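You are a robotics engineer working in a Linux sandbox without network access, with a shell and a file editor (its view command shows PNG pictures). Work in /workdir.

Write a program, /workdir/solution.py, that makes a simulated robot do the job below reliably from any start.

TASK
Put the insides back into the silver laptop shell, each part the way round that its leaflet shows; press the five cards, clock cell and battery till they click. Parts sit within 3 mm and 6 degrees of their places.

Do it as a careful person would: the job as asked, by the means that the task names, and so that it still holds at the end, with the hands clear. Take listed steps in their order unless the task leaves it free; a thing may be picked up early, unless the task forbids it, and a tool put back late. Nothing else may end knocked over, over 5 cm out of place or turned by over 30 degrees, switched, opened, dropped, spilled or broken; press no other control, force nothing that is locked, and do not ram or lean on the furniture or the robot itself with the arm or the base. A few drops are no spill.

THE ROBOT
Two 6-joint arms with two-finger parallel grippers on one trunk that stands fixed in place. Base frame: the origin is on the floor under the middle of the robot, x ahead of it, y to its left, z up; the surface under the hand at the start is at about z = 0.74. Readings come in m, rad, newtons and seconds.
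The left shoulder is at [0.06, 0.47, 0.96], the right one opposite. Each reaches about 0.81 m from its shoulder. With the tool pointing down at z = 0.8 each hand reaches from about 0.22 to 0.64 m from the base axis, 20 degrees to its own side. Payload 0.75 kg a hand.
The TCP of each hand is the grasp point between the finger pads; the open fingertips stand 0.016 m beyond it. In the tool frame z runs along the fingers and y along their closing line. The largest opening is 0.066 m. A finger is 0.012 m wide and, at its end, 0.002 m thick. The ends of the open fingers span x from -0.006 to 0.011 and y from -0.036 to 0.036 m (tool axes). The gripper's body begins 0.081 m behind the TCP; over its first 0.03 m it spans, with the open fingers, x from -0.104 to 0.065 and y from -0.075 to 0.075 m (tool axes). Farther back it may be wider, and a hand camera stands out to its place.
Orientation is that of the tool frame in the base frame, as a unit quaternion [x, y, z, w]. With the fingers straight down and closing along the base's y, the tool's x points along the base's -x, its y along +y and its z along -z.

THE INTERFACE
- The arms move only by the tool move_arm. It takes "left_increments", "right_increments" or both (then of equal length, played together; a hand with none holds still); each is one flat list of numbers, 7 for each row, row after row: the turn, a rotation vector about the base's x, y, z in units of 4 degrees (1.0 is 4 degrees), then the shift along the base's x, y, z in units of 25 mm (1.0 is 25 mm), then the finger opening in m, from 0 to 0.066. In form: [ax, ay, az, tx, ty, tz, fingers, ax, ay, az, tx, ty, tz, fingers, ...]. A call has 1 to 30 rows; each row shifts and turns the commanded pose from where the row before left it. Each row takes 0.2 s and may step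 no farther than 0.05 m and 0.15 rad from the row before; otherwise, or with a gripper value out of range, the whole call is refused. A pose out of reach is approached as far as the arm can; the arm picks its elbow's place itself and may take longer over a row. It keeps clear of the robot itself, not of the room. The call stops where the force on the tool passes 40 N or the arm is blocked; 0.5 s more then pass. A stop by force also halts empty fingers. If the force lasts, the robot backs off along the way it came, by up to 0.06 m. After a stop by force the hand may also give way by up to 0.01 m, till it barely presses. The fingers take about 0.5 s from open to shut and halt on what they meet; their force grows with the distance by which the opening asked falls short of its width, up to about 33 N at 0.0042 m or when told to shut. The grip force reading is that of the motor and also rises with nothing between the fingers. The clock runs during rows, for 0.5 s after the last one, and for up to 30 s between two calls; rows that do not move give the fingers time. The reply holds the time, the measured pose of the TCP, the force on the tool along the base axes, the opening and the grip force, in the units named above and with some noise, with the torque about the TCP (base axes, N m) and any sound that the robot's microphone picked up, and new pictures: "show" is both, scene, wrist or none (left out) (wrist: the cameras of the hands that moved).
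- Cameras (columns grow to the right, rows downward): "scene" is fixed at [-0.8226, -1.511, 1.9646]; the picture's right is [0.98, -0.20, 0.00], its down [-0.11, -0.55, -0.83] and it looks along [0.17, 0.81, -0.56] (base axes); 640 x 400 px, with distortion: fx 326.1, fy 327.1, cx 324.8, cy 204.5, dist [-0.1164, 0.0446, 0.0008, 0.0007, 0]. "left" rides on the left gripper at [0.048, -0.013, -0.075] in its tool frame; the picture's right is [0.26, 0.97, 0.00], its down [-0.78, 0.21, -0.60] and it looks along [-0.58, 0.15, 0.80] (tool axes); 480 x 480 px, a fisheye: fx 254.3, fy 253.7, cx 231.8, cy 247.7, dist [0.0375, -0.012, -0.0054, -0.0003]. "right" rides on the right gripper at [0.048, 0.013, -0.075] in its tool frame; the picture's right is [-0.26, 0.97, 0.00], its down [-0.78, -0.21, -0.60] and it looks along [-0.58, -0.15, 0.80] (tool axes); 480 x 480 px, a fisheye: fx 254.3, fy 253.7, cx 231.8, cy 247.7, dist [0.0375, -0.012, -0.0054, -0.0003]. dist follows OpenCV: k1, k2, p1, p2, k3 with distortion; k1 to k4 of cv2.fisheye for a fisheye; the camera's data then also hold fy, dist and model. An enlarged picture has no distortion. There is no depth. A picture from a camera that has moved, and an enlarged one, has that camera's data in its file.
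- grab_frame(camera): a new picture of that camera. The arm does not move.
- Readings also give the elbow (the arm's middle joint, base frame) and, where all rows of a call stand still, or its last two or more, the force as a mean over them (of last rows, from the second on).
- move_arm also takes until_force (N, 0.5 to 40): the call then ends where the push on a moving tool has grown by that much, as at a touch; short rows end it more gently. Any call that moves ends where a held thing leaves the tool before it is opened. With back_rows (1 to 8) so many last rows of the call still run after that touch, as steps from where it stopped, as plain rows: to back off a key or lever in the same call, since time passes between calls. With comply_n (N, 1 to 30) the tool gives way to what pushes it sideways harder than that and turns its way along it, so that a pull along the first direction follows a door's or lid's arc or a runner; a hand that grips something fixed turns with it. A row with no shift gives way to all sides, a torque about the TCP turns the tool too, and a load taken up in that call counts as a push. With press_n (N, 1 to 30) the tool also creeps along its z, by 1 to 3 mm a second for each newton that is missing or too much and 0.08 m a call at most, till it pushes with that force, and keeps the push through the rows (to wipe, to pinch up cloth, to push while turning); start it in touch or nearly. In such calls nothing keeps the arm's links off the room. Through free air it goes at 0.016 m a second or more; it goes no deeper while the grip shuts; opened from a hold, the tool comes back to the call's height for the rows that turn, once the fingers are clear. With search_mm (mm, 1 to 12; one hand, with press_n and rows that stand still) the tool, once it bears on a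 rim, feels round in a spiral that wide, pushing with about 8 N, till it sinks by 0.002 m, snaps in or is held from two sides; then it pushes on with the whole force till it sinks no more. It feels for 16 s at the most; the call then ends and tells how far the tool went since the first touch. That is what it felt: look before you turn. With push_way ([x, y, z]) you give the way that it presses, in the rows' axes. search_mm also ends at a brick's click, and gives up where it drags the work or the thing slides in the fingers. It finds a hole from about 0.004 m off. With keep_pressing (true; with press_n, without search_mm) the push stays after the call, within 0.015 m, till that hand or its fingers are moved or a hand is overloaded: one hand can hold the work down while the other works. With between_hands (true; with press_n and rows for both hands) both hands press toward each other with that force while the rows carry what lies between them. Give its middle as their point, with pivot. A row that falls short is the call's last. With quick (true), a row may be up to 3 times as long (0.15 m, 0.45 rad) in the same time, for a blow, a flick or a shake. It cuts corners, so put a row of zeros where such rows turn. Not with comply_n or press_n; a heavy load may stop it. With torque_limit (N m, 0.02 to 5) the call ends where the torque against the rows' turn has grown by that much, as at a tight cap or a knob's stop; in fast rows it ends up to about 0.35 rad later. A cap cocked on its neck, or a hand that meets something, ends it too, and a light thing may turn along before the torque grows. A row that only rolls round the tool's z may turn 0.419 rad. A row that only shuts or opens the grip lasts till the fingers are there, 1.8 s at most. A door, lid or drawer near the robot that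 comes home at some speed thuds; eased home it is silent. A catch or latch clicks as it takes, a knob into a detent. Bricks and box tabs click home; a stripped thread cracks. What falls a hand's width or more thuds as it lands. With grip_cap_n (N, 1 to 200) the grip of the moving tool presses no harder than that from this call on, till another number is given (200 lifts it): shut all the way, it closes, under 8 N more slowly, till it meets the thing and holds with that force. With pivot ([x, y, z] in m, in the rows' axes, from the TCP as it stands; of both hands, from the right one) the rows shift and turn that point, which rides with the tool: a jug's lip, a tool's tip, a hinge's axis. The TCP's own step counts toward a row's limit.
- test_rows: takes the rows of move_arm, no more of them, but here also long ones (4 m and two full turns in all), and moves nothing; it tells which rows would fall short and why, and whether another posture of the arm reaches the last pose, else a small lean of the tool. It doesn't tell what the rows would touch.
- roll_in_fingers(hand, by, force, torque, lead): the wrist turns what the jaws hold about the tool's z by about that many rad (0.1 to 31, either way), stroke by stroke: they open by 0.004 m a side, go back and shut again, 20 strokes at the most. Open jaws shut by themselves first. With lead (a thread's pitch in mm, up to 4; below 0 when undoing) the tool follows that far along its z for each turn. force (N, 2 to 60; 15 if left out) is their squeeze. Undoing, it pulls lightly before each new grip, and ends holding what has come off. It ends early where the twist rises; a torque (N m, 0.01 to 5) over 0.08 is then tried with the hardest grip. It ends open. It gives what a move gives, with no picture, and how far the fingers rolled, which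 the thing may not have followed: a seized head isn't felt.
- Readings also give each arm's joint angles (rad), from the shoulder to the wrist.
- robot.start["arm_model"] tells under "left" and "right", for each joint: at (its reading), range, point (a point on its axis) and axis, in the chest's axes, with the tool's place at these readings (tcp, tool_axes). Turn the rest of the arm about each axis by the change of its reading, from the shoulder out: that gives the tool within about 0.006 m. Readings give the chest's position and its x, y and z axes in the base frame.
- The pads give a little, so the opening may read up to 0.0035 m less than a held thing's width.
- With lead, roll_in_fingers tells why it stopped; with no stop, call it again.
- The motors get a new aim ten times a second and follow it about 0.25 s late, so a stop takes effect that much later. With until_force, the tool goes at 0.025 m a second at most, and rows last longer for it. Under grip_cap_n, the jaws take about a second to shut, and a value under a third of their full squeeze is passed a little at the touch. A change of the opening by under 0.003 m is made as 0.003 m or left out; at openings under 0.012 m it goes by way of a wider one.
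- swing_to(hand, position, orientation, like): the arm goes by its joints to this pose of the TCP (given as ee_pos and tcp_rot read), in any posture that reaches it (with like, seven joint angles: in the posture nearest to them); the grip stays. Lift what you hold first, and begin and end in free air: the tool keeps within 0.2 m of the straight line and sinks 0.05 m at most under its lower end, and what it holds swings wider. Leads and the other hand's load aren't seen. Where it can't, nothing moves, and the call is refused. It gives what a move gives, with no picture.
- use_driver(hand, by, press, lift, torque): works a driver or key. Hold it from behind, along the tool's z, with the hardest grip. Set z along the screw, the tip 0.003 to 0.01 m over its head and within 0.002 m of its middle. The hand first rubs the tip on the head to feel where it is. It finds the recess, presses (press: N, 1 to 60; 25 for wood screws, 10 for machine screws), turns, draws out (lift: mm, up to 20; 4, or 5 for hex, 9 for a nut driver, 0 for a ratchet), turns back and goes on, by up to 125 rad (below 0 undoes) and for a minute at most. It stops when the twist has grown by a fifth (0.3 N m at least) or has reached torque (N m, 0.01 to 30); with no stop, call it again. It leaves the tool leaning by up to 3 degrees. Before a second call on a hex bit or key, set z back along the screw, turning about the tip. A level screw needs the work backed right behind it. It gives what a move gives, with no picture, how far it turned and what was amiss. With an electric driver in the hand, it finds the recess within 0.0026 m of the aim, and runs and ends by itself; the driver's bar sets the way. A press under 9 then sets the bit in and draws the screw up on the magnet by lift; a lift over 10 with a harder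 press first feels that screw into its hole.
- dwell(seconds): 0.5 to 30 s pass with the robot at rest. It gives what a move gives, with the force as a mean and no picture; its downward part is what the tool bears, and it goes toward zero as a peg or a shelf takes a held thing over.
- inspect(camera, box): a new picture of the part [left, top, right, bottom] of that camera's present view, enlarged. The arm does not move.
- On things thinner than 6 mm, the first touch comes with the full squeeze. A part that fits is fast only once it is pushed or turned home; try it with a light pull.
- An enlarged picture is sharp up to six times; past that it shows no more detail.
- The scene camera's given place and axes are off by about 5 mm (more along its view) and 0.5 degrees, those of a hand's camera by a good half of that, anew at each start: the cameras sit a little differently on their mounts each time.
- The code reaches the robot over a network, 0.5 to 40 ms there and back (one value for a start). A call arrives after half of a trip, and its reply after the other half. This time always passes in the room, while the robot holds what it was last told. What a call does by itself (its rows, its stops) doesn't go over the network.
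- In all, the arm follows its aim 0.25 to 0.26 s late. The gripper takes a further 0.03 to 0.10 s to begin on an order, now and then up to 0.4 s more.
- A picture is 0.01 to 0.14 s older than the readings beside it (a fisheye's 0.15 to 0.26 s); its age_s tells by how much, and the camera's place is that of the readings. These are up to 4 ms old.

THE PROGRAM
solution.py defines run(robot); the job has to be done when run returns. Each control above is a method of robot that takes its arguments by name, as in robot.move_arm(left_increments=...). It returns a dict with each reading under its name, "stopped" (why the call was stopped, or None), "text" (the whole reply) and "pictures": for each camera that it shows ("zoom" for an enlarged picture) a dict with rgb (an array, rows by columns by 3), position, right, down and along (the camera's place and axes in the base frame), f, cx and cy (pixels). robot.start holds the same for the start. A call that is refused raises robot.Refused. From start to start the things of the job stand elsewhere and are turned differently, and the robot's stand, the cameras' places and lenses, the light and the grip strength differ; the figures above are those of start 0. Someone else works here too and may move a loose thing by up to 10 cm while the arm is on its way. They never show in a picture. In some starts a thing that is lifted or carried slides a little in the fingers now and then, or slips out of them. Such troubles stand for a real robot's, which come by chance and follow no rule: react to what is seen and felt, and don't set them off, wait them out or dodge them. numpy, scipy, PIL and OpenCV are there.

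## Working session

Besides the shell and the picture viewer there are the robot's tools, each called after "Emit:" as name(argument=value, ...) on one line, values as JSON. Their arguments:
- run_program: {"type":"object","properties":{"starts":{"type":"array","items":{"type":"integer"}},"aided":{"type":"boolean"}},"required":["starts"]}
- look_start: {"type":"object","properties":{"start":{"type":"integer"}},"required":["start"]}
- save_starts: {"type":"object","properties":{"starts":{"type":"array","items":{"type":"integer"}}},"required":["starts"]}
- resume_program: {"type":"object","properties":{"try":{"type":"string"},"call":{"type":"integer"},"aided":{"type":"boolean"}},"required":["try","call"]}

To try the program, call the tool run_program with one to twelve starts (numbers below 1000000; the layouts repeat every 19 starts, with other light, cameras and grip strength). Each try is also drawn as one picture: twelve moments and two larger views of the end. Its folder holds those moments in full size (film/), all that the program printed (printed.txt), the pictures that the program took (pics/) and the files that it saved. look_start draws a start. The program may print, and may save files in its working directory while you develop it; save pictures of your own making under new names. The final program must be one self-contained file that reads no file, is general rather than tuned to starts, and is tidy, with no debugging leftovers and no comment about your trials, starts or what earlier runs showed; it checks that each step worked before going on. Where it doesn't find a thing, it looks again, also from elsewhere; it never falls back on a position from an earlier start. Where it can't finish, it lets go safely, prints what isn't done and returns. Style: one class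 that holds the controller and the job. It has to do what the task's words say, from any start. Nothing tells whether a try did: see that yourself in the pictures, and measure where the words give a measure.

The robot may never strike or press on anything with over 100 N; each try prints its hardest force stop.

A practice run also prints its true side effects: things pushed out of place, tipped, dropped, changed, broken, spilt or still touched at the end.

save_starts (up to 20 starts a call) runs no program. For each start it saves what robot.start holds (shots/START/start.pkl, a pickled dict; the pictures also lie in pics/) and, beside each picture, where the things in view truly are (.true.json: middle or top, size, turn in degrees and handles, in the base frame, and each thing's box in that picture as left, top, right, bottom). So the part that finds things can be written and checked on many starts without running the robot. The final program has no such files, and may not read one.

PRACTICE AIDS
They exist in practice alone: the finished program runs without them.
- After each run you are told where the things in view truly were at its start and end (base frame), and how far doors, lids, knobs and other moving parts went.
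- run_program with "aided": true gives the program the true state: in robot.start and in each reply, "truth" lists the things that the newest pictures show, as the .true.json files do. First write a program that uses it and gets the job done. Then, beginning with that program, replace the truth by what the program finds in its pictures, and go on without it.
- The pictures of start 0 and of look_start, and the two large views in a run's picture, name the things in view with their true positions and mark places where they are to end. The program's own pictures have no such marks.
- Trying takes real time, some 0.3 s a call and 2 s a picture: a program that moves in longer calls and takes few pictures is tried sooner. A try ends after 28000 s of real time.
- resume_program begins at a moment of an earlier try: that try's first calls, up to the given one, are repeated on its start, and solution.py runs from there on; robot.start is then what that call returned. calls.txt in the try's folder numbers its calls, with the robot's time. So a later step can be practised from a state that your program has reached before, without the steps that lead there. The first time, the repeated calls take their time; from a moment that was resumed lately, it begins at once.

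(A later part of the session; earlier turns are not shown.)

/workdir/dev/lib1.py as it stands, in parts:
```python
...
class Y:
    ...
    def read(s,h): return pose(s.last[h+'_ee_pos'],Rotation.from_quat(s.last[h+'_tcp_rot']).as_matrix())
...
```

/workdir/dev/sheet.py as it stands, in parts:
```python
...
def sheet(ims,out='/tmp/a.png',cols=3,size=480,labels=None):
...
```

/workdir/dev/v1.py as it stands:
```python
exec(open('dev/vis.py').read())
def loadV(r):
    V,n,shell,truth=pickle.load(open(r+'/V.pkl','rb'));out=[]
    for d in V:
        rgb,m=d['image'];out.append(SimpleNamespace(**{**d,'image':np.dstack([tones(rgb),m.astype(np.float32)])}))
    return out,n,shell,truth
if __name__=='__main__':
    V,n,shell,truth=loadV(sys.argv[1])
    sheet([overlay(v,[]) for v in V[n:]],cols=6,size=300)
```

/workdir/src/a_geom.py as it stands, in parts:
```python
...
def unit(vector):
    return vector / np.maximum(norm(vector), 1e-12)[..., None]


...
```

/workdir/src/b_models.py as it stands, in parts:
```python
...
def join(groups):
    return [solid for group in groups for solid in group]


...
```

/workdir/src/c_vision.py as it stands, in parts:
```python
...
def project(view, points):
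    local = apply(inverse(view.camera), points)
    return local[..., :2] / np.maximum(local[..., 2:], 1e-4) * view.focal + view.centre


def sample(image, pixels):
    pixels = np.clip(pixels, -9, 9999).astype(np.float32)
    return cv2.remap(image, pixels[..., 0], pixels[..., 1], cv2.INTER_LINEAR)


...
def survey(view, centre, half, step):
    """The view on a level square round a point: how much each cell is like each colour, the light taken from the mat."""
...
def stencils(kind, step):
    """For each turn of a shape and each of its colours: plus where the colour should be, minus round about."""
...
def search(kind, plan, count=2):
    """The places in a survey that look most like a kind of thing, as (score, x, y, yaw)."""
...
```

Emit:
run_program(starts=[0,1,2,4,5,6,7,8], aided=true)

```text
start 0: the program ran to its end; ended at 148 s after 81 calls; force stops 0; side effects: none; picture: runs/032_start0/film.png
truly, at the start (base frame, m): silver laptop shell middle [0.413, 0.029, 0.749], turned 96.0 degrees; blue main board middle [0.376, 0.353, 0.748], turned -89.0 degrees; black blower middle [0.321, 0.521, 0.745], turned -95.0 degrees; disk caddy middle [0.444, 0.5, 0.745], turned -87.0 degrees; slim disc drive middle [0.39, -0.257, 0.747], turned -90.0 degrees; card reader middle [0.283, -0.407, 0.744], turned 92.0 degrees; small port board middle [0.433, -0.375, 0.744], turned -38.0 degrees; yellow charging jack middle [0.287, -0.315, 0.747], turned -154.0 degrees; small speaker middle [0.588, 0.287, 0.746], turned -88.0 degrees; left lid hinge middle [0.673, 0.413, 0.766], turned -49.0 degrees; small speaker middle [0.616, -0.101, 0.746], turned -66.0 degrees; right lid hinge middle [0.666, 0.35, 0.766], turned 83.0 degrees; copper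 heat pipe middle [0.56, 0.419, 0.753], turned -86.0 degrees; dual core chip middle [0.657, -0.416, 0.755], turned 5.0 degrees; long battery block middle [0.629, 0.092, 0.749], turned -76.0 degrees; memory card middle [0.639, -0.221, 0.754], turned -85.0 degrees
truly, at the end (base frame, m): silver laptop shell middle [0.413, 0.029, 0.749], turned 96.0 degrees; blue main board middle [0.376, 0.353, 0.748], turned -89.0 degrees; black blower middle [0.321, 0.521, 0.745], turned -95.0 degrees; disk caddy middle [0.444, 0.5, 0.745], turned -87.0 degrees; slim disc drive middle [0.39, -0.257, 0.747], turned -90.0 degrees; card reader middle [0.283, -0.407, 0.744], turned 92.0 degrees; small port board middle [0.433, -0.375, 0.744], turned -38.0 degrees; yellow charging jack middle [0.287, -0.315, 0.747], turned -154.0 degrees; small speaker middle [0.588, 0.287, 0.746], turned -88.0 degrees; left lid hinge middle [0.673, 0.413, 0.766], turned -49.0 degrees; right lid hinge middle [0.666, 0.35, 0.766], turned 83.0 degrees; copper heat pipe middle [0.56, 0.419, 0.753], turned -86.0 degrees; dual core chip middle [0.657, -0.416, 0.755], turned 5.0 degrees; long battery block middle [0.629, 0.092, 0.749], turned -76.0 degrees; memory card middle [0.639, -0.221, 0.754], turned -85.0 degrees; memory card middle [0.645, -0.286, 0.754], turned 95.0 degrees

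start 1: the program ran to its end; ended at 151 s after 81 calls; force stops 0; side effects: none; picture: runs/032_start1/film.png
truly, at the start (base frame, m): silver laptop shell middle [0.458, 0.088, 0.749], turned -91.0 degrees; blue main board middle [0.364, 0.393, 0.748], turned -89.0 degrees; black blower middle [0.284, 0.584, 0.745], turned -66.0 degrees; disk caddy middle [0.399, 0.586, 0.745], turned -6.0 degrees; slim disc drive middle [0.333, -0.215, 0.747], turned -113.0 degrees; card reader middle [0.367, -0.371, 0.744], turned 65.0 degrees; small port board middle [0.279, 0.043, 0.744], turned -32.0 degrees; yellow charging jack middle [0.483, -0.424, 0.747], turned 19.0 degrees; small speaker middle [0.713, 0.453, 0.746], turned -111.0 degrees; left lid hinge middle [0.637, 0.234, 0.766], turned -125.0 degrees; small speaker middle [0.73, -0.309, 0.746], turned 174.0 degrees; right lid hinge middle [0.777, 0.435, 0.766], turned -67.0 degrees; copper heat pipe middle [0.683, 0.33, 0.743], turned 18.0 degrees; dual core chip middle [0.568, -0.368, 0.755], turned 1.0 degrees; long battery block middle [0.65, 0.07, 0.749], turned -93.0 degrees; memory card middle [0.564, -0.172, 0.754], turned -89.0 degrees
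truly, at the end (base frame, m): silver laptop shell middle [0.458, 0.088, 0.749], turned -91.0 degrees; blue main board middle [0.364, 0.393, 0.748], turned -89.0 degrees; black blower middle [0.284, 0.584, 0.745], turned -66.0 degrees; disk caddy middle [0.399, 0.586, 0.745], turned -6.0 degrees; slim disc drive middle [0.333, -0.215, 0.747], turned -113.0 degrees; card reader middle [0.367, -0.371, 0.744], turned 65.0 degrees; small port board middle [0.279, 0.043, 0.744], turned -32.0 degrees; yellow charging jack middle [0.483, -0.424, 0.747], turned 19.0 degrees; small speaker middle [0.713, 0.453, 0.746], turned -111.0 degrees; left lid hinge middle [0.637, 0.234, 0.766], turned -125.0 degrees; small speaker middle [0.73, -0.309, 0.746], turned 174.0 degrees; right lid hinge middle [0.777, 0.435, 0.766], turned -67.0 degrees; copper heat pipe middle [0.683, 0.33, 0.743], turned 18.0 degrees; dual core chip middle [0.568, -0.368, 0.755], turned 1.0 degrees; long battery block middle [0.65, 0.07, 0.749], turned -93.0 degrees; memory card middle [0.564, -0.172, 0.754], turned -89.0 degrees

start 2: the program ran to its end; ended at 148 s after 80 calls; force stops 0; side effects: none; picture: runs/032_start2/film.png
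truly, at the start (base frame, m): silver laptop shell middle [0.376, -0.015, 0.749], turned 88.0 degrees; blue main board middle [0.374, 0.28, 0.748], turned -85.0 degrees; black blower middle [0.281, 0.459, 0.745], turned 2.0 degrees; disk caddy middle [0.378, 0.445, 0.745], turned 168.0 degrees; slim disc drive middle [0.312, -0.323, 0.747], turned 19.0 degrees; card reader middle [0.355, -0.457, 0.744], turned 45.0 degrees; small port board middle [0.713, -0.355, 0.744], turned 32.0 degrees; yellow charging jack middle [0.421, -0.291, 0.747], turned 164.0 degrees; small speaker middle [0.716, 0.337, 0.746], turned -43.0 degrees; left lid hinge middle [0.568, 0.165, 0.766], turned 79.0 degrees; small speaker middle [0.728, -0.267, 0.746], turned 179.0 degrees; right lid hinge middle [0.631, 0.091, 0.766], turned 82.0 degrees; copper heat pipe middle [0.55, 0.312, 0.753], turned -95.0 degrees; dual core chip middle [0.585, -0.461, 0.755], turned 1.0 degrees; long battery block middle [0.613, -0.073, 0.749], turned 119.0 degrees; memory card middle [0.583, -0.265, 0.754], turned -89.0 degrees
truly, at the end (base frame, m): silver laptop shell middle [0.376, -0.015, 0.749], turned 88.0 degrees; blue main board middle [0.374, 0.28, 0.748], turned -85.0 degrees; black blower middle [0.281, 0.459, 0.745], turned 2.0 degrees; disk caddy middle [0.378, 0.445, 0.745], turned 168.0 degrees; slim disc drive middle [0.312, -0.323, 0.747], turned 19.0 degrees; card reader middle [0.355, -0.457, 0.744], turned 45.0 degrees; small port board middle [0.713, -0.355, 0.744], turned 32.0 degrees; yellow charging jack middle [0.421, -0.291, 0.747], turned 164.0 degrees; small speaker middle [0.716, 0.337, 0.746], turned -43.0 degrees; left lid hinge middle [0.568, 0.165, 0.766], turned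 79.0 degrees; small speaker middle [0.728, -0.267, 0.746], turned 179.0 degrees; right lid hinge middle [0.631, 0.091, 0.766], turned 82.0 degrees; copper heat pipe middle [0.55, 0.312, 0.753], turned -95.0 degrees; dual core chip middle [0.585, -0.461, 0.755], turned 1.0 degrees; long battery block middle [0.613, -0.073, 0.749], turned 119.0 degrees; memory card middle [0.583, -0.265, 0.754], turned -89.0 degrees

start 4: the program ran to its end; ended at 149 s after 80 calls; force stops 0; side effects: none; picture: runs/032_start4/film.png
truly, at the start (base frame, m): silver laptop shell middle [0.372, 0.053, 0.749], turned -86.0 degrees; blue main board middle [0.327, 0.34, 0.748], turned -88.0 degrees; black blower middle [0.228, 0.514, 0.745], turned 88.0 degrees; disk caddy middle [0.333, 0.489, 0.745], turned -39.0 degrees; slim disc drive middle [0.292, -0.242, 0.747], turned 158.0 degrees; card reader middle [0.296, -0.39, 0.744], turned -55.0 degrees; small port board middle [0.214, -0.365, 0.744], turned 109.0 degrees; small speaker middle [0.587, 0.279, 0.746], turned -63.0 degrees; left lid hinge middle [0.502, 0.562, 0.766], turned -170.0 degrees; small speaker middle [0.664, -0.336, 0.746], turned -178.0 degrees; right lid hinge middle [0.577, 0.181, 0.766], turned 161.0 degrees; copper heat pipe middle [0.631, 0.397, 0.746], turned 12.0 degrees; dual core chip middle [0.547, -0.38, 0.755], turned 1.0 degrees; long battery block middle [0.579, 0.021, 0.749], turned 104.0 degrees; memory card middle [0.542, -0.184, 0.754], turned -89.0 degrees; memory card middle [0.544, -0.249, 0.754], turned 91.0 degrees
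truly, at the end (base frame, m): silver laptop shell middle [0.372, 0.053, 0.749], turned -86.0 degrees; blue main board middle [0.327, 0.34, 0.748], turned -88.0 degrees; black blower middle [0.228, 0.514, 0.745], turned 88.0 degrees; disk caddy middle [0.333, 0.489, 0.745], turned -39.0 degrees; slim disc drive middle [0.292, -0.242, 0.747], turned 158.0 degrees; card reader middle [0.296, -0.39, 0.744], turned -55.0 degrees; small speaker middle [0.587, 0.279, 0.746], turned -63.0 degrees; left lid hinge middle [0.502, 0.562, 0.766], turned -170.0 degrees; small speaker middle [0.664, -0.336, 0.746], turned -178.0 degrees; right lid hinge middle [0.577, 0.181, 0.766], turned 161.0 degrees; copper heat pipe middle [0.631, 0.397, 0.746], turned 12.0 degrees; dual core chip middle [0.547, -0.38, 0.755], turned 1.0 degrees; long battery block middle [0.579, 0.021, 0.749], turned 104.0 degrees; memory card middle [0.542, -0.184, 0.754], turned -89.0 degrees; memory card middle [0.544, -0.249, 0.754], turned 91.0 degrees; storage card middle [0.549, -0.312, 0.754], turned -89.0 degrees

start 5: the program ran to its end; ended at 150 s after 80 calls; force stops 0; side effects: none; picture: runs/032_start5/film.png
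truly, at the start (base frame, m): silver laptop shell middle [0.421, -0.001, 0.749], turned -92.0 degrees; blue main board middle [0.39, 0.292, 0.748], turned -84.0 degrees; black blower middle [0.3, 0.489, 0.745], turned -53.0 degrees; disk caddy middle [0.425, 0.437, 0.745], turned -86.0 degrees; slim disc drive middle [0.322, -0.332, 0.747], turned 70.0 degrees; card reader middle [0.339, -0.49, 0.744], turned 92.0 degrees; small port board middle [0.251, -0.189, 0.744], turned -172.0 degrees; yellow charging jack middle [0.542, -0.523, 0.747], turned 69.0 degrees; small speaker middle [0.696, 0.371, 0.746], turned 19.0 degrees; left lid hinge middle [0.643, 0.273, 0.766], turned -96.0 degrees; small speaker middle [0.635, -0.166, 0.746], turned -45.0 degrees; right lid hinge middle [0.616, 0.174, 0.766], turned 48.0 degrees; copper heat pipe middle [0.589, 0.433, 0.743], turned 124.0 degrees; dual core chip middle [0.564, -0.45, 0.755], turned 3.0 degrees; long battery block middle [0.597, -0.02, 0.749], turned -86.0 degrees; memory card middle [0.552, -0.255, 0.754], turned -87.0 degrees
truly, at the end (base frame, m): silver laptop shell middle [0.421, -0.001, 0.749], turned -92.0 degrees; blue main board middle [0.39, 0.292, 0.748], turned -84.0 degrees; black blower middle [0.3, 0.489, 0.745], turned -53.0 degrees; disk caddy middle [0.425, 0.437, 0.745], turned -86.0 degrees; slim disc drive middle [0.322, -0.332, 0.747], turned 70.0 degrees; card reader middle [0.339, -0.49, 0.744], turned 92.0 degrees; small port board middle [0.251, -0.189, 0.744], turned -172.0 degrees; yellow charging jack middle [0.542, -0.523, 0.747], turned 69.0 degrees; small speaker middle [0.696, 0.371, 0.746], turned 19.0 degrees; left lid hinge middle [0.643, 0.273, 0.766], turned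 -96.0 degrees; small speaker middle [0.635, -0.166, 0.746], turned -45.0 degrees; right lid hinge middle [0.616, 0.174, 0.766], turned 48.0 degrees; copper heat pipe middle [0.589, 0.433, 0.743], turned 124.0 degrees; dual core chip middle [0.564, -0.45, 0.755], turned 3.0 degrees; long battery block middle [0.597, -0.02, 0.749], turned -86.0 degrees; memory card middle [0.552, -0.255, 0.754], turned -87.0 degrees

start 6: the program ran to its end; ended at 145 s after 80 calls; force stops 0; side effects: none; picture: runs/032_start6/film.png
truly, at the start (base frame, m): silver laptop shell middle [0.435, -0.055, 0.749], turned -88.0 degrees; blue main board middle [0.378, 0.244, 0.748], turned -84.0 degrees; black blower middle [0.295, 0.384, 0.745], turned -96.0 degrees; disk caddy middle [0.417, 0.42, 0.745], turned -55.0 degrees; slim disc drive middle [0.352, -0.334, 0.747], turned -97.0 degrees; card reader middle [0.399, -0.53, 0.744], turned 95.0 degrees; small port board middle [0.267, -0.096, 0.744], turned 33.0 degrees; yellow charging jack middle [0.332, -0.455, 0.747], turned 85.0 degrees; small speaker middle [0.631, -0.225, 0.746], turned 64.0 degrees; left lid hinge middle [0.605, 0.128, 0.766], turned -43.0 degrees; small speaker middle [0.69, -0.283, 0.746], turned 161.0 degrees; right lid hinge middle [0.692, 0.284, 0.766], turned -176.0 degrees; copper heat pipe middle [0.619, 0.212, 0.746], turned 3.0 degrees; dual core chip middle [0.604, -0.487, 0.755], turned 8.0 degrees; long battery block middle [0.635, -0.044, 0.749], turned -94.0 degrees; memory card middle [0.575, -0.294, 0.754], turned -82.0 degrees
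truly, at the end (base frame, m): silver laptop shell middle [0.435, -0.055, 0.749], turned -88.0 degrees; blue main board middle [0.378, 0.244, 0.748], turned -84.0 degrees; black blower middle [0.295, 0.384, 0.745], turned -96.0 degrees; disk caddy middle [0.417, 0.42, 0.745], turned -55.0 degrees; slim disc drive middle [0.352, -0.334, 0.747], turned -97.0 degrees; card reader middle [0.399, -0.53, 0.744], turned 95.0 degrees; small port board middle [0.267, -0.096, 0.744], turned 33.0 degrees; small speaker middle [0.631, -0.225, 0.746], turned 64.0 degrees; left lid hinge middle [0.605, 0.128, 0.766], turned -43.0 degrees; small speaker middle [0.69, -0.283, 0.746], turned 161.0 degrees; right lid hinge middle [0.692, 0.284, 0.766], turned -176.0 degrees; copper heat pipe middle [0.619, 0.212, 0.746], turned 3.0 degrees; dual core chip middle [0.604, -0.487, 0.755], turned 8.0 degrees; long battery block middle [0.635, -0.044, 0.749], turned -94.0 degrees; memory card middle [0.575, -0.294, 0.754], turned -82.0 degrees; memory card middle [0.585, -0.358, 0.754], turned 98.0 degrees

start 7: the program ran to its end; ended at 147 s after 80 calls; force stops 0; side effects: none; picture: runs/032_start7/film.png
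truly, at the start (base frame, m): silver laptop shell middle [0.392, 0.04, 0.749], turned -90.0 degrees; blue main board middle [0.297, 0.33, 0.748], turned -96.0 degrees; black blower middle [0.275, 0.501, 0.745], turned 60.0 degrees; disk caddy middle [0.383, 0.509, 0.745], turned 6.0 degrees; slim disc drive middle [0.275, -0.223, 0.747], turned 1.0 degrees; card reader middle [0.348, -0.382, 0.744], turned -30.0 degrees; small port board middle [0.332, -0.456, 0.744], turned -95.0 degrees; yellow charging jack middle [0.268, -0.429, 0.747], turned 93.0 degrees; small speaker middle [0.708, 0.312, 0.746], turned 66.0 degrees; small speaker middle [0.625, -0.225, 0.746], turned -72.0 degrees; right lid hinge middle [0.626, 0.322, 0.766], turned 2.0 degrees; copper heat pipe middle [0.516, 0.317, 0.746], turned -72.0 degrees; dual core chip middle [0.531, -0.408, 0.755], turned 0.0 degrees; long battery block middle [0.592, -0.043, 0.749], turned 109.0 degrees; memory card middle [0.531, -0.212, 0.754], turned -90.0 degrees; memory card middle [0.531, -0.277, 0.754], turned 90.0 degrees
truly, at the end (base frame, m): silver laptop shell middle [0.392, 0.04, 0.749], turned -90.0 degrees; blue main board middle [0.297, 0.33, 0.748], turned -96.0 degrees; black blower middle [0.275, 0.501, 0.745], turned 60.0 degrees; disk caddy middle [0.383, 0.509, 0.745], turned 6.0 degrees; slim disc drive middle [0.275, -0.223, 0.747], turned 1.0 degrees; card reader middle [0.348, -0.382, 0.744], turned -30.0 degrees; small port board middle [0.332, -0.456, 0.744], turned -95.0 degrees; small speaker middle [0.708, 0.312, 0.746], turned 66.0 degrees; left lid hinge middle [0.65, 0.466, 0.766], turned -122.0 degrees; small speaker middle [0.625, -0.225, 0.746], turned -72.0 degrees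; right lid hinge middle [0.626, 0.322, 0.766], turned 2.0 degrees; copper heat pipe middle [0.516, 0.317, 0.746], turned -72.0 degrees; dual core chip middle [0.531, -0.408, 0.755], turned 0.0 degrees; long battery block middle [0.592, -0.043, 0.749], turned 109.0 degrees; memory card middle [0.531, -0.212, 0.754], turned -90.0 degrees; memory card middle [0.531, -0.277, 0.754], turned 90.0 degrees

start 8: the program ran to its end; ended at 146 s after 79 calls; force stops 0; side effects: none; picture: runs/032_start8/film.png
truly, at the start (base frame, m): silver laptop shell middle [0.347, -0.016, 0.749], turned -88.0 degrees; blue main board middle [0.325, 0.313, 0.748], turned -114.0 degrees; black blower middle [0.259, 0.497, 0.745], turned -73.0 degrees; slim disc drive middle [0.289, -0.315, 0.747], turned -93.0 degrees; card reader middle [0.221, -0.48, 0.744], turned -26.0 degrees; small port board middle [0.297, -0.494, 0.744], turned -173.0 degrees; yellow charging jack middle [0.311, -0.412, 0.747], turned 51.0 degrees; small speaker middle [0.57, -0.186, 0.746], turned -22.0 degrees; small speaker middle [0.692, -0.396, 0.746], turned -83.0 degrees; right lid hinge middle [0.716, 0.351, 0.766], turned 36.0 degrees; copper heat pipe middle [0.571, 0.258, 0.745], turned -164.0 degrees; dual core chip middle [0.528, -0.47, 0.755], turned 3.0 degrees; long battery block middle [0.585, 0.025, 0.749], turned -75.0 degrees; memory card middle [0.517, -0.275, 0.754], turned -87.0 degrees; memory card middle [0.52, -0.339, 0.754], turned 93.0 degrees; storage card middle [0.528, -0.402, 0.754], turned -87.0 degrees
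truly, at the end (base frame, m): silver laptop shell middle [0.347, -0.016, 0.749], turned -88.0 degrees; blue main board middle [0.325, 0.313, 0.748], turned -114.0 degrees; black blower middle [0.259, 0.497, 0.745], turned -73.0 degrees; disk caddy middle [0.563, 0.51, 0.745], turned -76.0 degrees; slim disc drive middle [0.289, -0.315, 0.747], turned -93.0 degrees; small port board middle [0.297, -0.494, 0.744], turned -173.0 degrees; yellow charging jack middle [0.311, -0.412, 0.747], turned 51.0 degrees; small speaker middle [0.57, -0.186, 0.746], turned -22.0 degrees; left lid hinge middle [0.606, 0.396, 0.766], turned -98.0 degrees; small speaker middle [0.692, -0.396, 0.746], turned -83.0 degrees; right lid hinge middle [0.716, 0.351, 0.766], turned 36.0 degrees; copper heat pipe middle [0.571, 0.258, 0.745], turned -164.0 degrees; dual core chip middle [0.528, -0.47, 0.755], turned 3.0 degrees; long battery block middle [0.585, 0.025, 0.749], turned -75.0 degrees; memory card middle [0.517, -0.275, 0.754], turned -87.0 degrees; memory card middle [0.52, -0.339, 0.754], turned 93.0 degrees
```

```bash
cd /workdir; cat > dev/v2.py <<'E'
exec(open('dev/v1.py').read().split("if __name__")[0])
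RUNS=['runs/032_start%d'%s for s in (0,1,2,4,5,6,7,8)]
NAMES={'shell':'shell','board':'main board','blower':'blower','caddy':'caddy','drive':'drive','reader':'reader','port':'port board','jack':'jack','speaker':'speaker','hinge':'hinge','pipe':'heat pipe','chip':'core chip','battery':'battery','memory':'memory','storage':'storage','modem':'modem','radio':'radio','cell':'cell'}
def mosaic(V,step=.001):
    X,Y=np.meshgrid(np.arange(.85,.12,-step),np.arange(.8,-.72,-step),indexing='ij');P=np.dstack([X,Y,0*X+.748]);best=np.full(X.shape,-9.);out=np.zeros(X.shape+(3,),np.uint8)
    for v in V:
        im=sample(v.image,project(v,P));r=unit(P-v.camera[:3,3]);s=np.where(im[...,3]>.99,-r[...,2],-10);m=s>best;best[m]=s[m];out[m]=np.clip(np.exp(im[m][:,:3])-14,0,255)
    return out
if __name__=='__main__':
    ims=[]
    for r in sys.argv[1:]:
        V,n,shell,T=loadV(r);ims.append(mosaic(V));print(sorted({t['name'] for t in T}))
    cv2.imwrite('/tmp/a.png',np.vstack(ims)[...,::-1])
E
python3 dev/v2.py runs/032_start1 runs/032_start8
```

```text
['black blower', 'blue main board', 'card reader', 'copper heat pipe', 'disk caddy', 'dual core chip', 'left lid hinge', 'long battery block', 'memory card', 'right lid hinge', 'silver laptop shell', 'slim disc drive', 'small port board', 'small speaker', 'yellow charging jack']
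['black blower', 'blue main board', 'card reader', 'copper heat pipe', 'disk caddy', 'dual core chip', 'left lid hinge', 'long battery block', 'memory card', 'right lid hinge', 'silver laptop shell', 'slim disc drive', 'small port board', 'small speaker', 'storage card', 'yellow charging jack']
```

View /tmp/a.png

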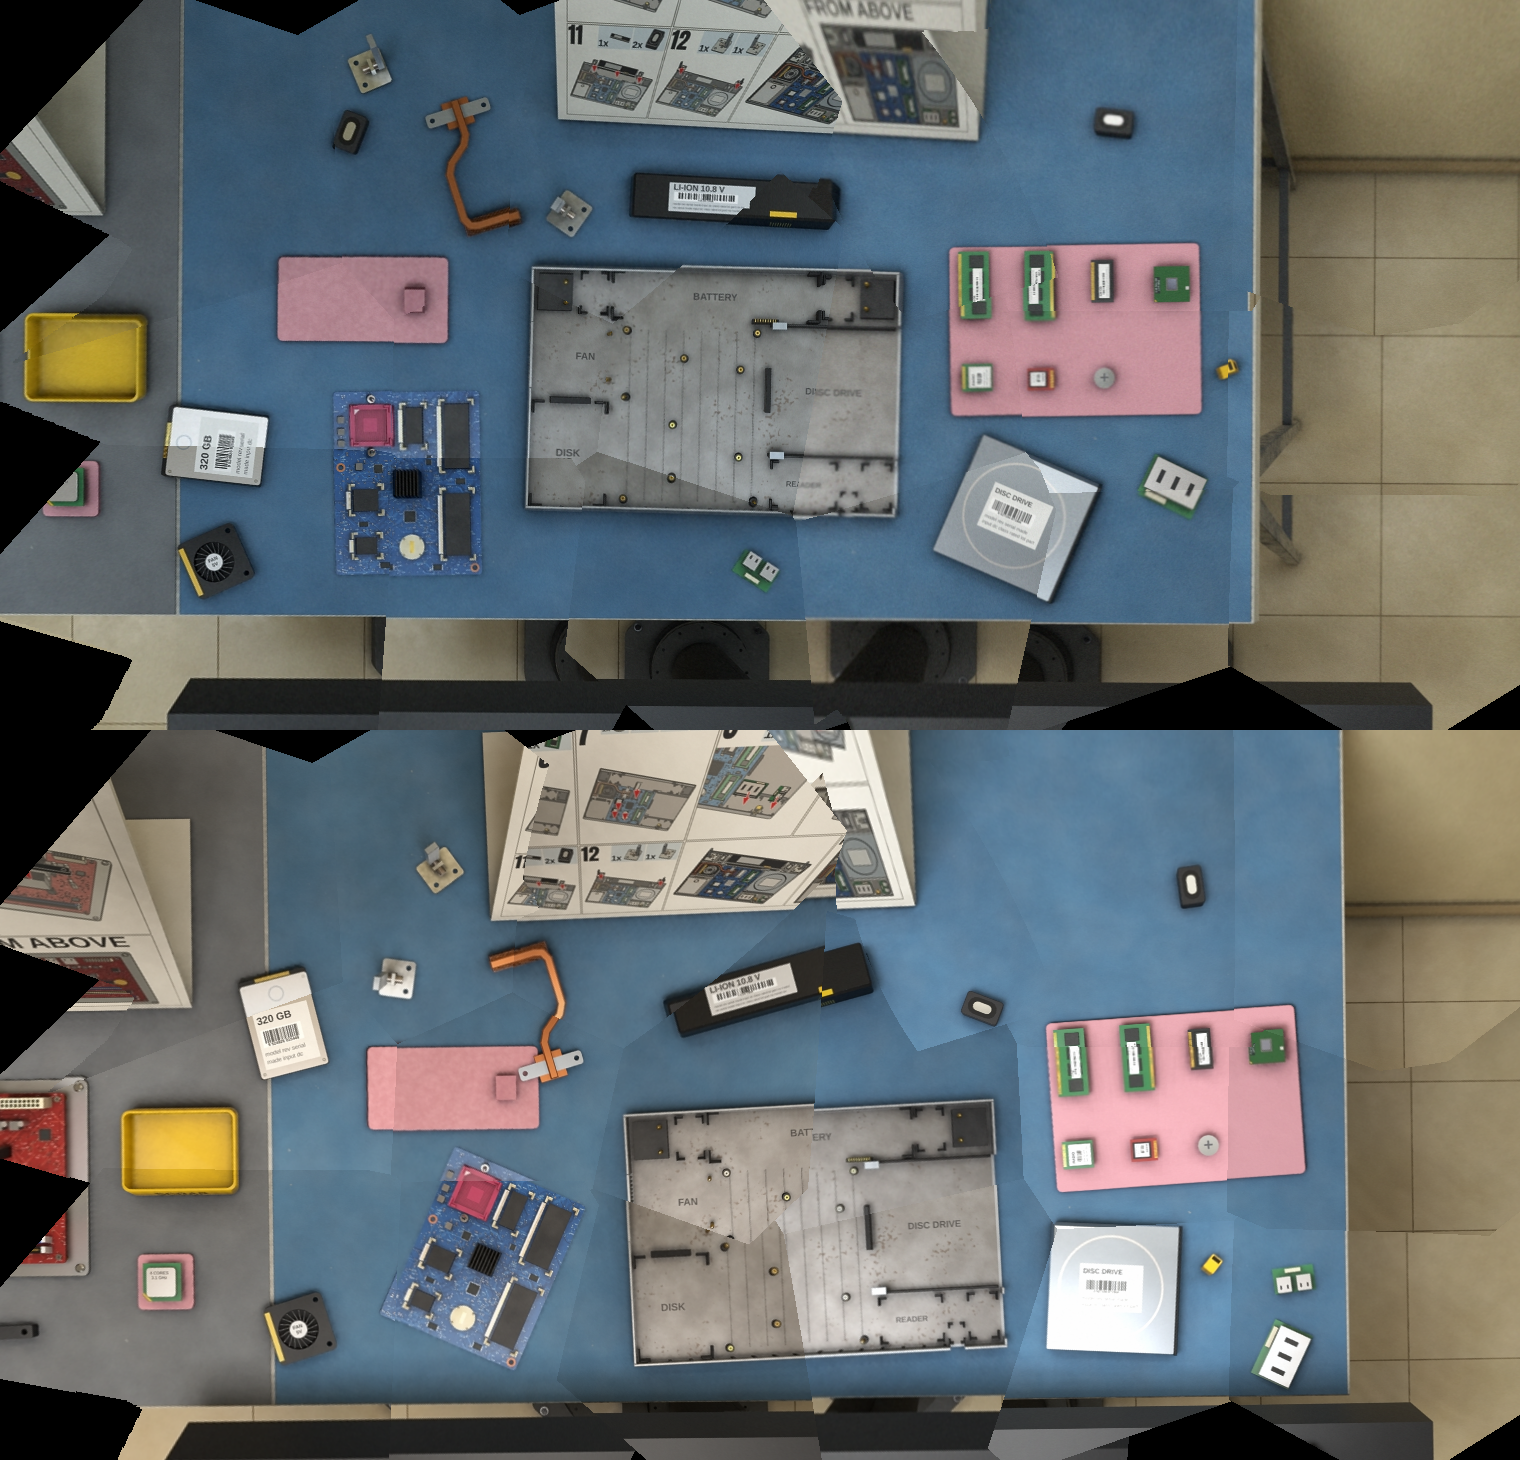

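```bash
cd /workdir; cat > dev/v3.py <<'E'
exec(open('dev/v2.py').read().split("if __name__")[0])
KINDS=[k for k in NAMES if k!='shell']
for r in RUNS[int(sys.argv[1])::2]:
    V,n,shell,T=loadV(r);t=time.process_time();C={k:[] for k in KINDS};tt={k:0 for k in KINDS}
    for i,v in enumerate(V):
        plan=survey(v,v.point,.19,.001)
        for k in KINDS:
            t0=time.process_time();C[k]+=[(*c,i) for c in search(k,plan,3)];tt[k]+=time.process_time()-t0
    print(r,time.process_time()-t,{k:round(x,1) for k,x in tt.items()});pickle.dump(C,open(r+'/C.pkl','wb'))
E
cat > dev/v4.py <<'E'
exec(open('dev/v2.py').read().split("if __name__")[0])
out={}
for r in RUNS:
    T=pickle.load(open(r+'/V.pkl','rb'))[3];C=pickle.load(open(r+'/C.pkl','rb'))
    for k,c in C.items():
        c=sorted(c,reverse=True);u=[]
        for a in c:
            if all(np.hypot(a[1]-b[1],a[2]-b[2])>.025 for b in u): u.append(a)
        tr=[t for t in T if NAMES[k] in t['name']]
        out.setdefault(k,[]).append(' '.join('%02d%s'%(a[0]*100,'*' if any(np.hypot(a[1]-t['centre'][0],a[2]-t['centre'][1])<.022 for t in tr) else ' ') for a in u[:4]))
for k,o in out.items(): print('%8s'%k,'|'.join(o))
E
(OMP_NUM_THREADS=1 python3 dev/v3.py 0 & OMP_NUM_THREADS=1 python3 dev/v3.py 1; wait) | tail -2; python3 dev/v4.py
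```

```text
Traceback (most recent call last):
Traceback (most recent call last):
  File "/workdir/dev/v3.py", line 1, in <module>
    exec(open('dev/v2.py').read().split("if __name__")[0])
    ~~~~^^^^^^^^^^^^^^^^^^^^^^^^^^^^^^^^^^^^^^^^^^^^^^^^^^
  File "<string>", line 1
    exec(open('dev/v1.py').read().split("
                                        ^
SyntaxError: unterminated string literal (detected at line 1)
  File "/workdir/dev/v3.py", line 1, in <module>
    exec(open('dev/v2.py').read().split("if __name__")[0])
    ~~~~^^^^^^^^^^^^^^^^^^^^^^^^^^^^^^^^^^^^^^^^^^^^^^^^^^
  File "<string>", line 1
    exec(open('dev/v1.py').read().split("
                                        ^
SyntaxError: unterminated string literal (detected at line 1)
Traceback (most recent call last):
  File "/workdir/dev/v4.py", line 1, in <module>
    exec(open('dev/v2.py').read().split("if __name__")[0])
    ~~~~^^^^^^^^^^^^^^^^^^^^^^^^^^^^^^^^^^^^^^^^^^^^^^^^^^
  File "<string>", line 1
    exec(open('dev/v1.py').read().split("
                                        ^
SyntaxError: unterminated string literal (detected at line 1)
```

```bash
cd /workdir; python3 - <<'E'
a=open('dev/v1.py').read().split("if __name__")[0];b=open('dev/v2.py').read().split('\n',1)[1].split("if __name__")[0]
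open('dev/sw.py','w').write(a+b)
for f in('v3','v4'):
    s=open('dev/%s.py'%f).read().split('\n',1)[1];open('dev/%s.py'%f,'w').write("exec(open('dev/sw.py').read())\n"+s)
E
(OMP_NUM_THREADS=1 python3 dev/v3.py 0 & OMP_NUM_THREADS=1 python3 dev/v3.py 1; wait) | tail -2; python3 dev/v4.py
```

```text
runs/032_start6 6.901382549000001 {'board': 0.6, 'blower': 0.4, 'caddy': 0.7, 'drive': 0.2, 'reader': 0.5, 'port': 0.2, 'jack': 0.1, 'speaker': 0.2, 'hinge': 0.2, 'pipe': 0.5, 'chip': 0.3, 'battery': 0.2, 'memory': 0.5, 'storage': 0.2, 'modem': 0.4, 'radio': 0.4, 'cell': 0.0}
runs/032_start8 6.900816029999998 {'board': 0.6, 'blower': 0.4, 'caddy': 0.7, 'drive': 0.2, 'reader': 0.5, 'port': 0.2, 'jack': 0.1, 'speaker': 0.2, 'hinge': 0.2, 'pipe': 0.5, 'chip': 0.3, 'battery': 0.2, 'memory': 0.5, 'storage': 0.2, 'modem': 0.4, 'radio': 0.4, 'cell': 0.0}
   board 22* 08  07  07 |19* 08  07  07 |19* 08  07  07 |17* 06  06  06 |19* 08  08  08 |20* 08  08  08 |15* 06  06  06 |17* 07  06  06 
  blower 22* 17  15  15 |20* 16  13  13 |22* 15  14  13 |17  17* 15  14 |21* 18  15  14 |20* 16  15  15 |18* 15  14  14 |16* 14  14  14 
   caddy 21  15  13  13 |17  16* 14  12 |16  15* 14  13 |13* 11  11  10 |17* 16  16  13 |17  15* 14  13 |14* 11  10  10 |17* 11  11  11 
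   drive 20* 20  17  15 |16  16* 16  13 |16  16  15* 14 |17* 15  15  14 |18  17* 15  15 |19  19  16* 15 |16  15* 13  13 |15  14* 13  13 
  reader 26* 16  14  13 |22* 14  13  12 |27* 13  13  13 |23* 13  11  11 |23* 15  15  14 |22* 15  14  14 |22* 13  12  12 |24* 15  14  12 
    port 27* 17  17  17 |22* 16  16  15 |24* 18  16  15 |21* 18  15  15 |22* 18  18  17 |18  17  16  16 |22* 17  16  14 |22* 17  16  16 
    jack 21  21  20  20 |25  22  18  18 |18  18  18  18 |20  18  18  18 |20* 20  18  18 |20  19  19  18 |19  19  18  17 |20  19  18  18 
 speaker 36* 35* 24  19 |31* 23* 18  17 |31* 29* 20  18 |34* 28* 21  20 |34* 32* 19  18 |34* 29* 21  18 |32* 30* 20  19 |34* 29* 20  19 
   hinge 25  22  21  20 |23  21  20  19 |23  21  19  19 |18* 18  18  18 |23  21  21* 21*|27  23  21  20 |20* 20* 19  18 |19  19  18  18 
    pipe 23* 20  19  19 |22* 18  17  17 |22* 17  17  17 |21* 18  18  17 |20* 20  20  19 |20  19  19  18*|18  17  16  16 |19* 19  18  17 
    chip 20  19  18  17*|18  17* 17  17 |19* 19  17  16 |18* 16  16  16 |20  19  18* 18 |20  18  18  18 |18* 16  16  15 |20* 17  16  15 
 battery 28* 22  18  18 |20* 19  18  18 |26* 19  19  17 |25* 19  15  15 |31* 22  19  19 |29* 21  19  19 |28* 15  15  15 |27* 16  15  14 
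  memory 18  17* 13  11 |16  14* 11  11 |15  13* 11  11 |17* 17* 11  11 |15* 14  12  12 |15  13* 12  11 |16* 15* 10  10 |13* 13* 10  10 
 storage 18  16  16  15 |14  14  14  14 |15  14  13  13 |21  19  17  17 |17  16  16  16 |14  14  13  13 |18  16  16  14 |18  16  15  14 
   modem 18  14  14  14 |15  11  11  11 |15  12  10  10 |18  15  15  13 |15  12  12  12 |15  13  13  12 |15  14  13  13 |15  14  13  12 
   radio 22  19  18  17 |16  16  15  15 |16  16  16  15 |17  15  15  14 |17  17  16  16 |18  18  18  17 |16  15  15  15 |17  16  15  15 
    cell 38  37  36  35 |31  28  28  27 |29  27  26  26 |38  33  32  30 |38  35  31  30 |34  32  32  32 |37  35  33  31 |38  36  32  31 
```

```bash
cd /workdir; cat > dev/v5.py <<'E'
exec(open('dev/sw.py').read())
V,n,shell,T=loadV('runs/032_start1');v=V[4];plan=survey(v,v.point,.19,.001)
line=np.arange(-.19,.19,.001);im=sample(v.image,project(v,v.point+np.dstack([*np.meshgrid(line,line),np.zeros((len(line),len(line)))])))
ks=['mat','pink','green','black','white','metal','red']
sheet([np.clip(np.exp(im[...,:3])-14,0,255).astype(np.uint8)]+[(plan.likeness[k]*255).astype(np.uint8) for k in ks],cols=4,size=380,labels=['']+ks)
for k in('chip','jack'):
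    n,y,t=stencils(k,.001);print(k,n,len(y),t[0].shape,np.maximum(t[0],0).sum((0,1)))
E
python3 dev/v5.py
```

```text
chip [np.str_('white'), np.str_('green'), np.str_('grey'), np.str_('gold'), np.str_('black')] 72 (55, 55, 5) [0.1  0.39 0.22 0.08 0.19]
jack [np.str_('yellow'), np.str_('black')] 28 (25, 25, 2) [0.49 0.37]
```

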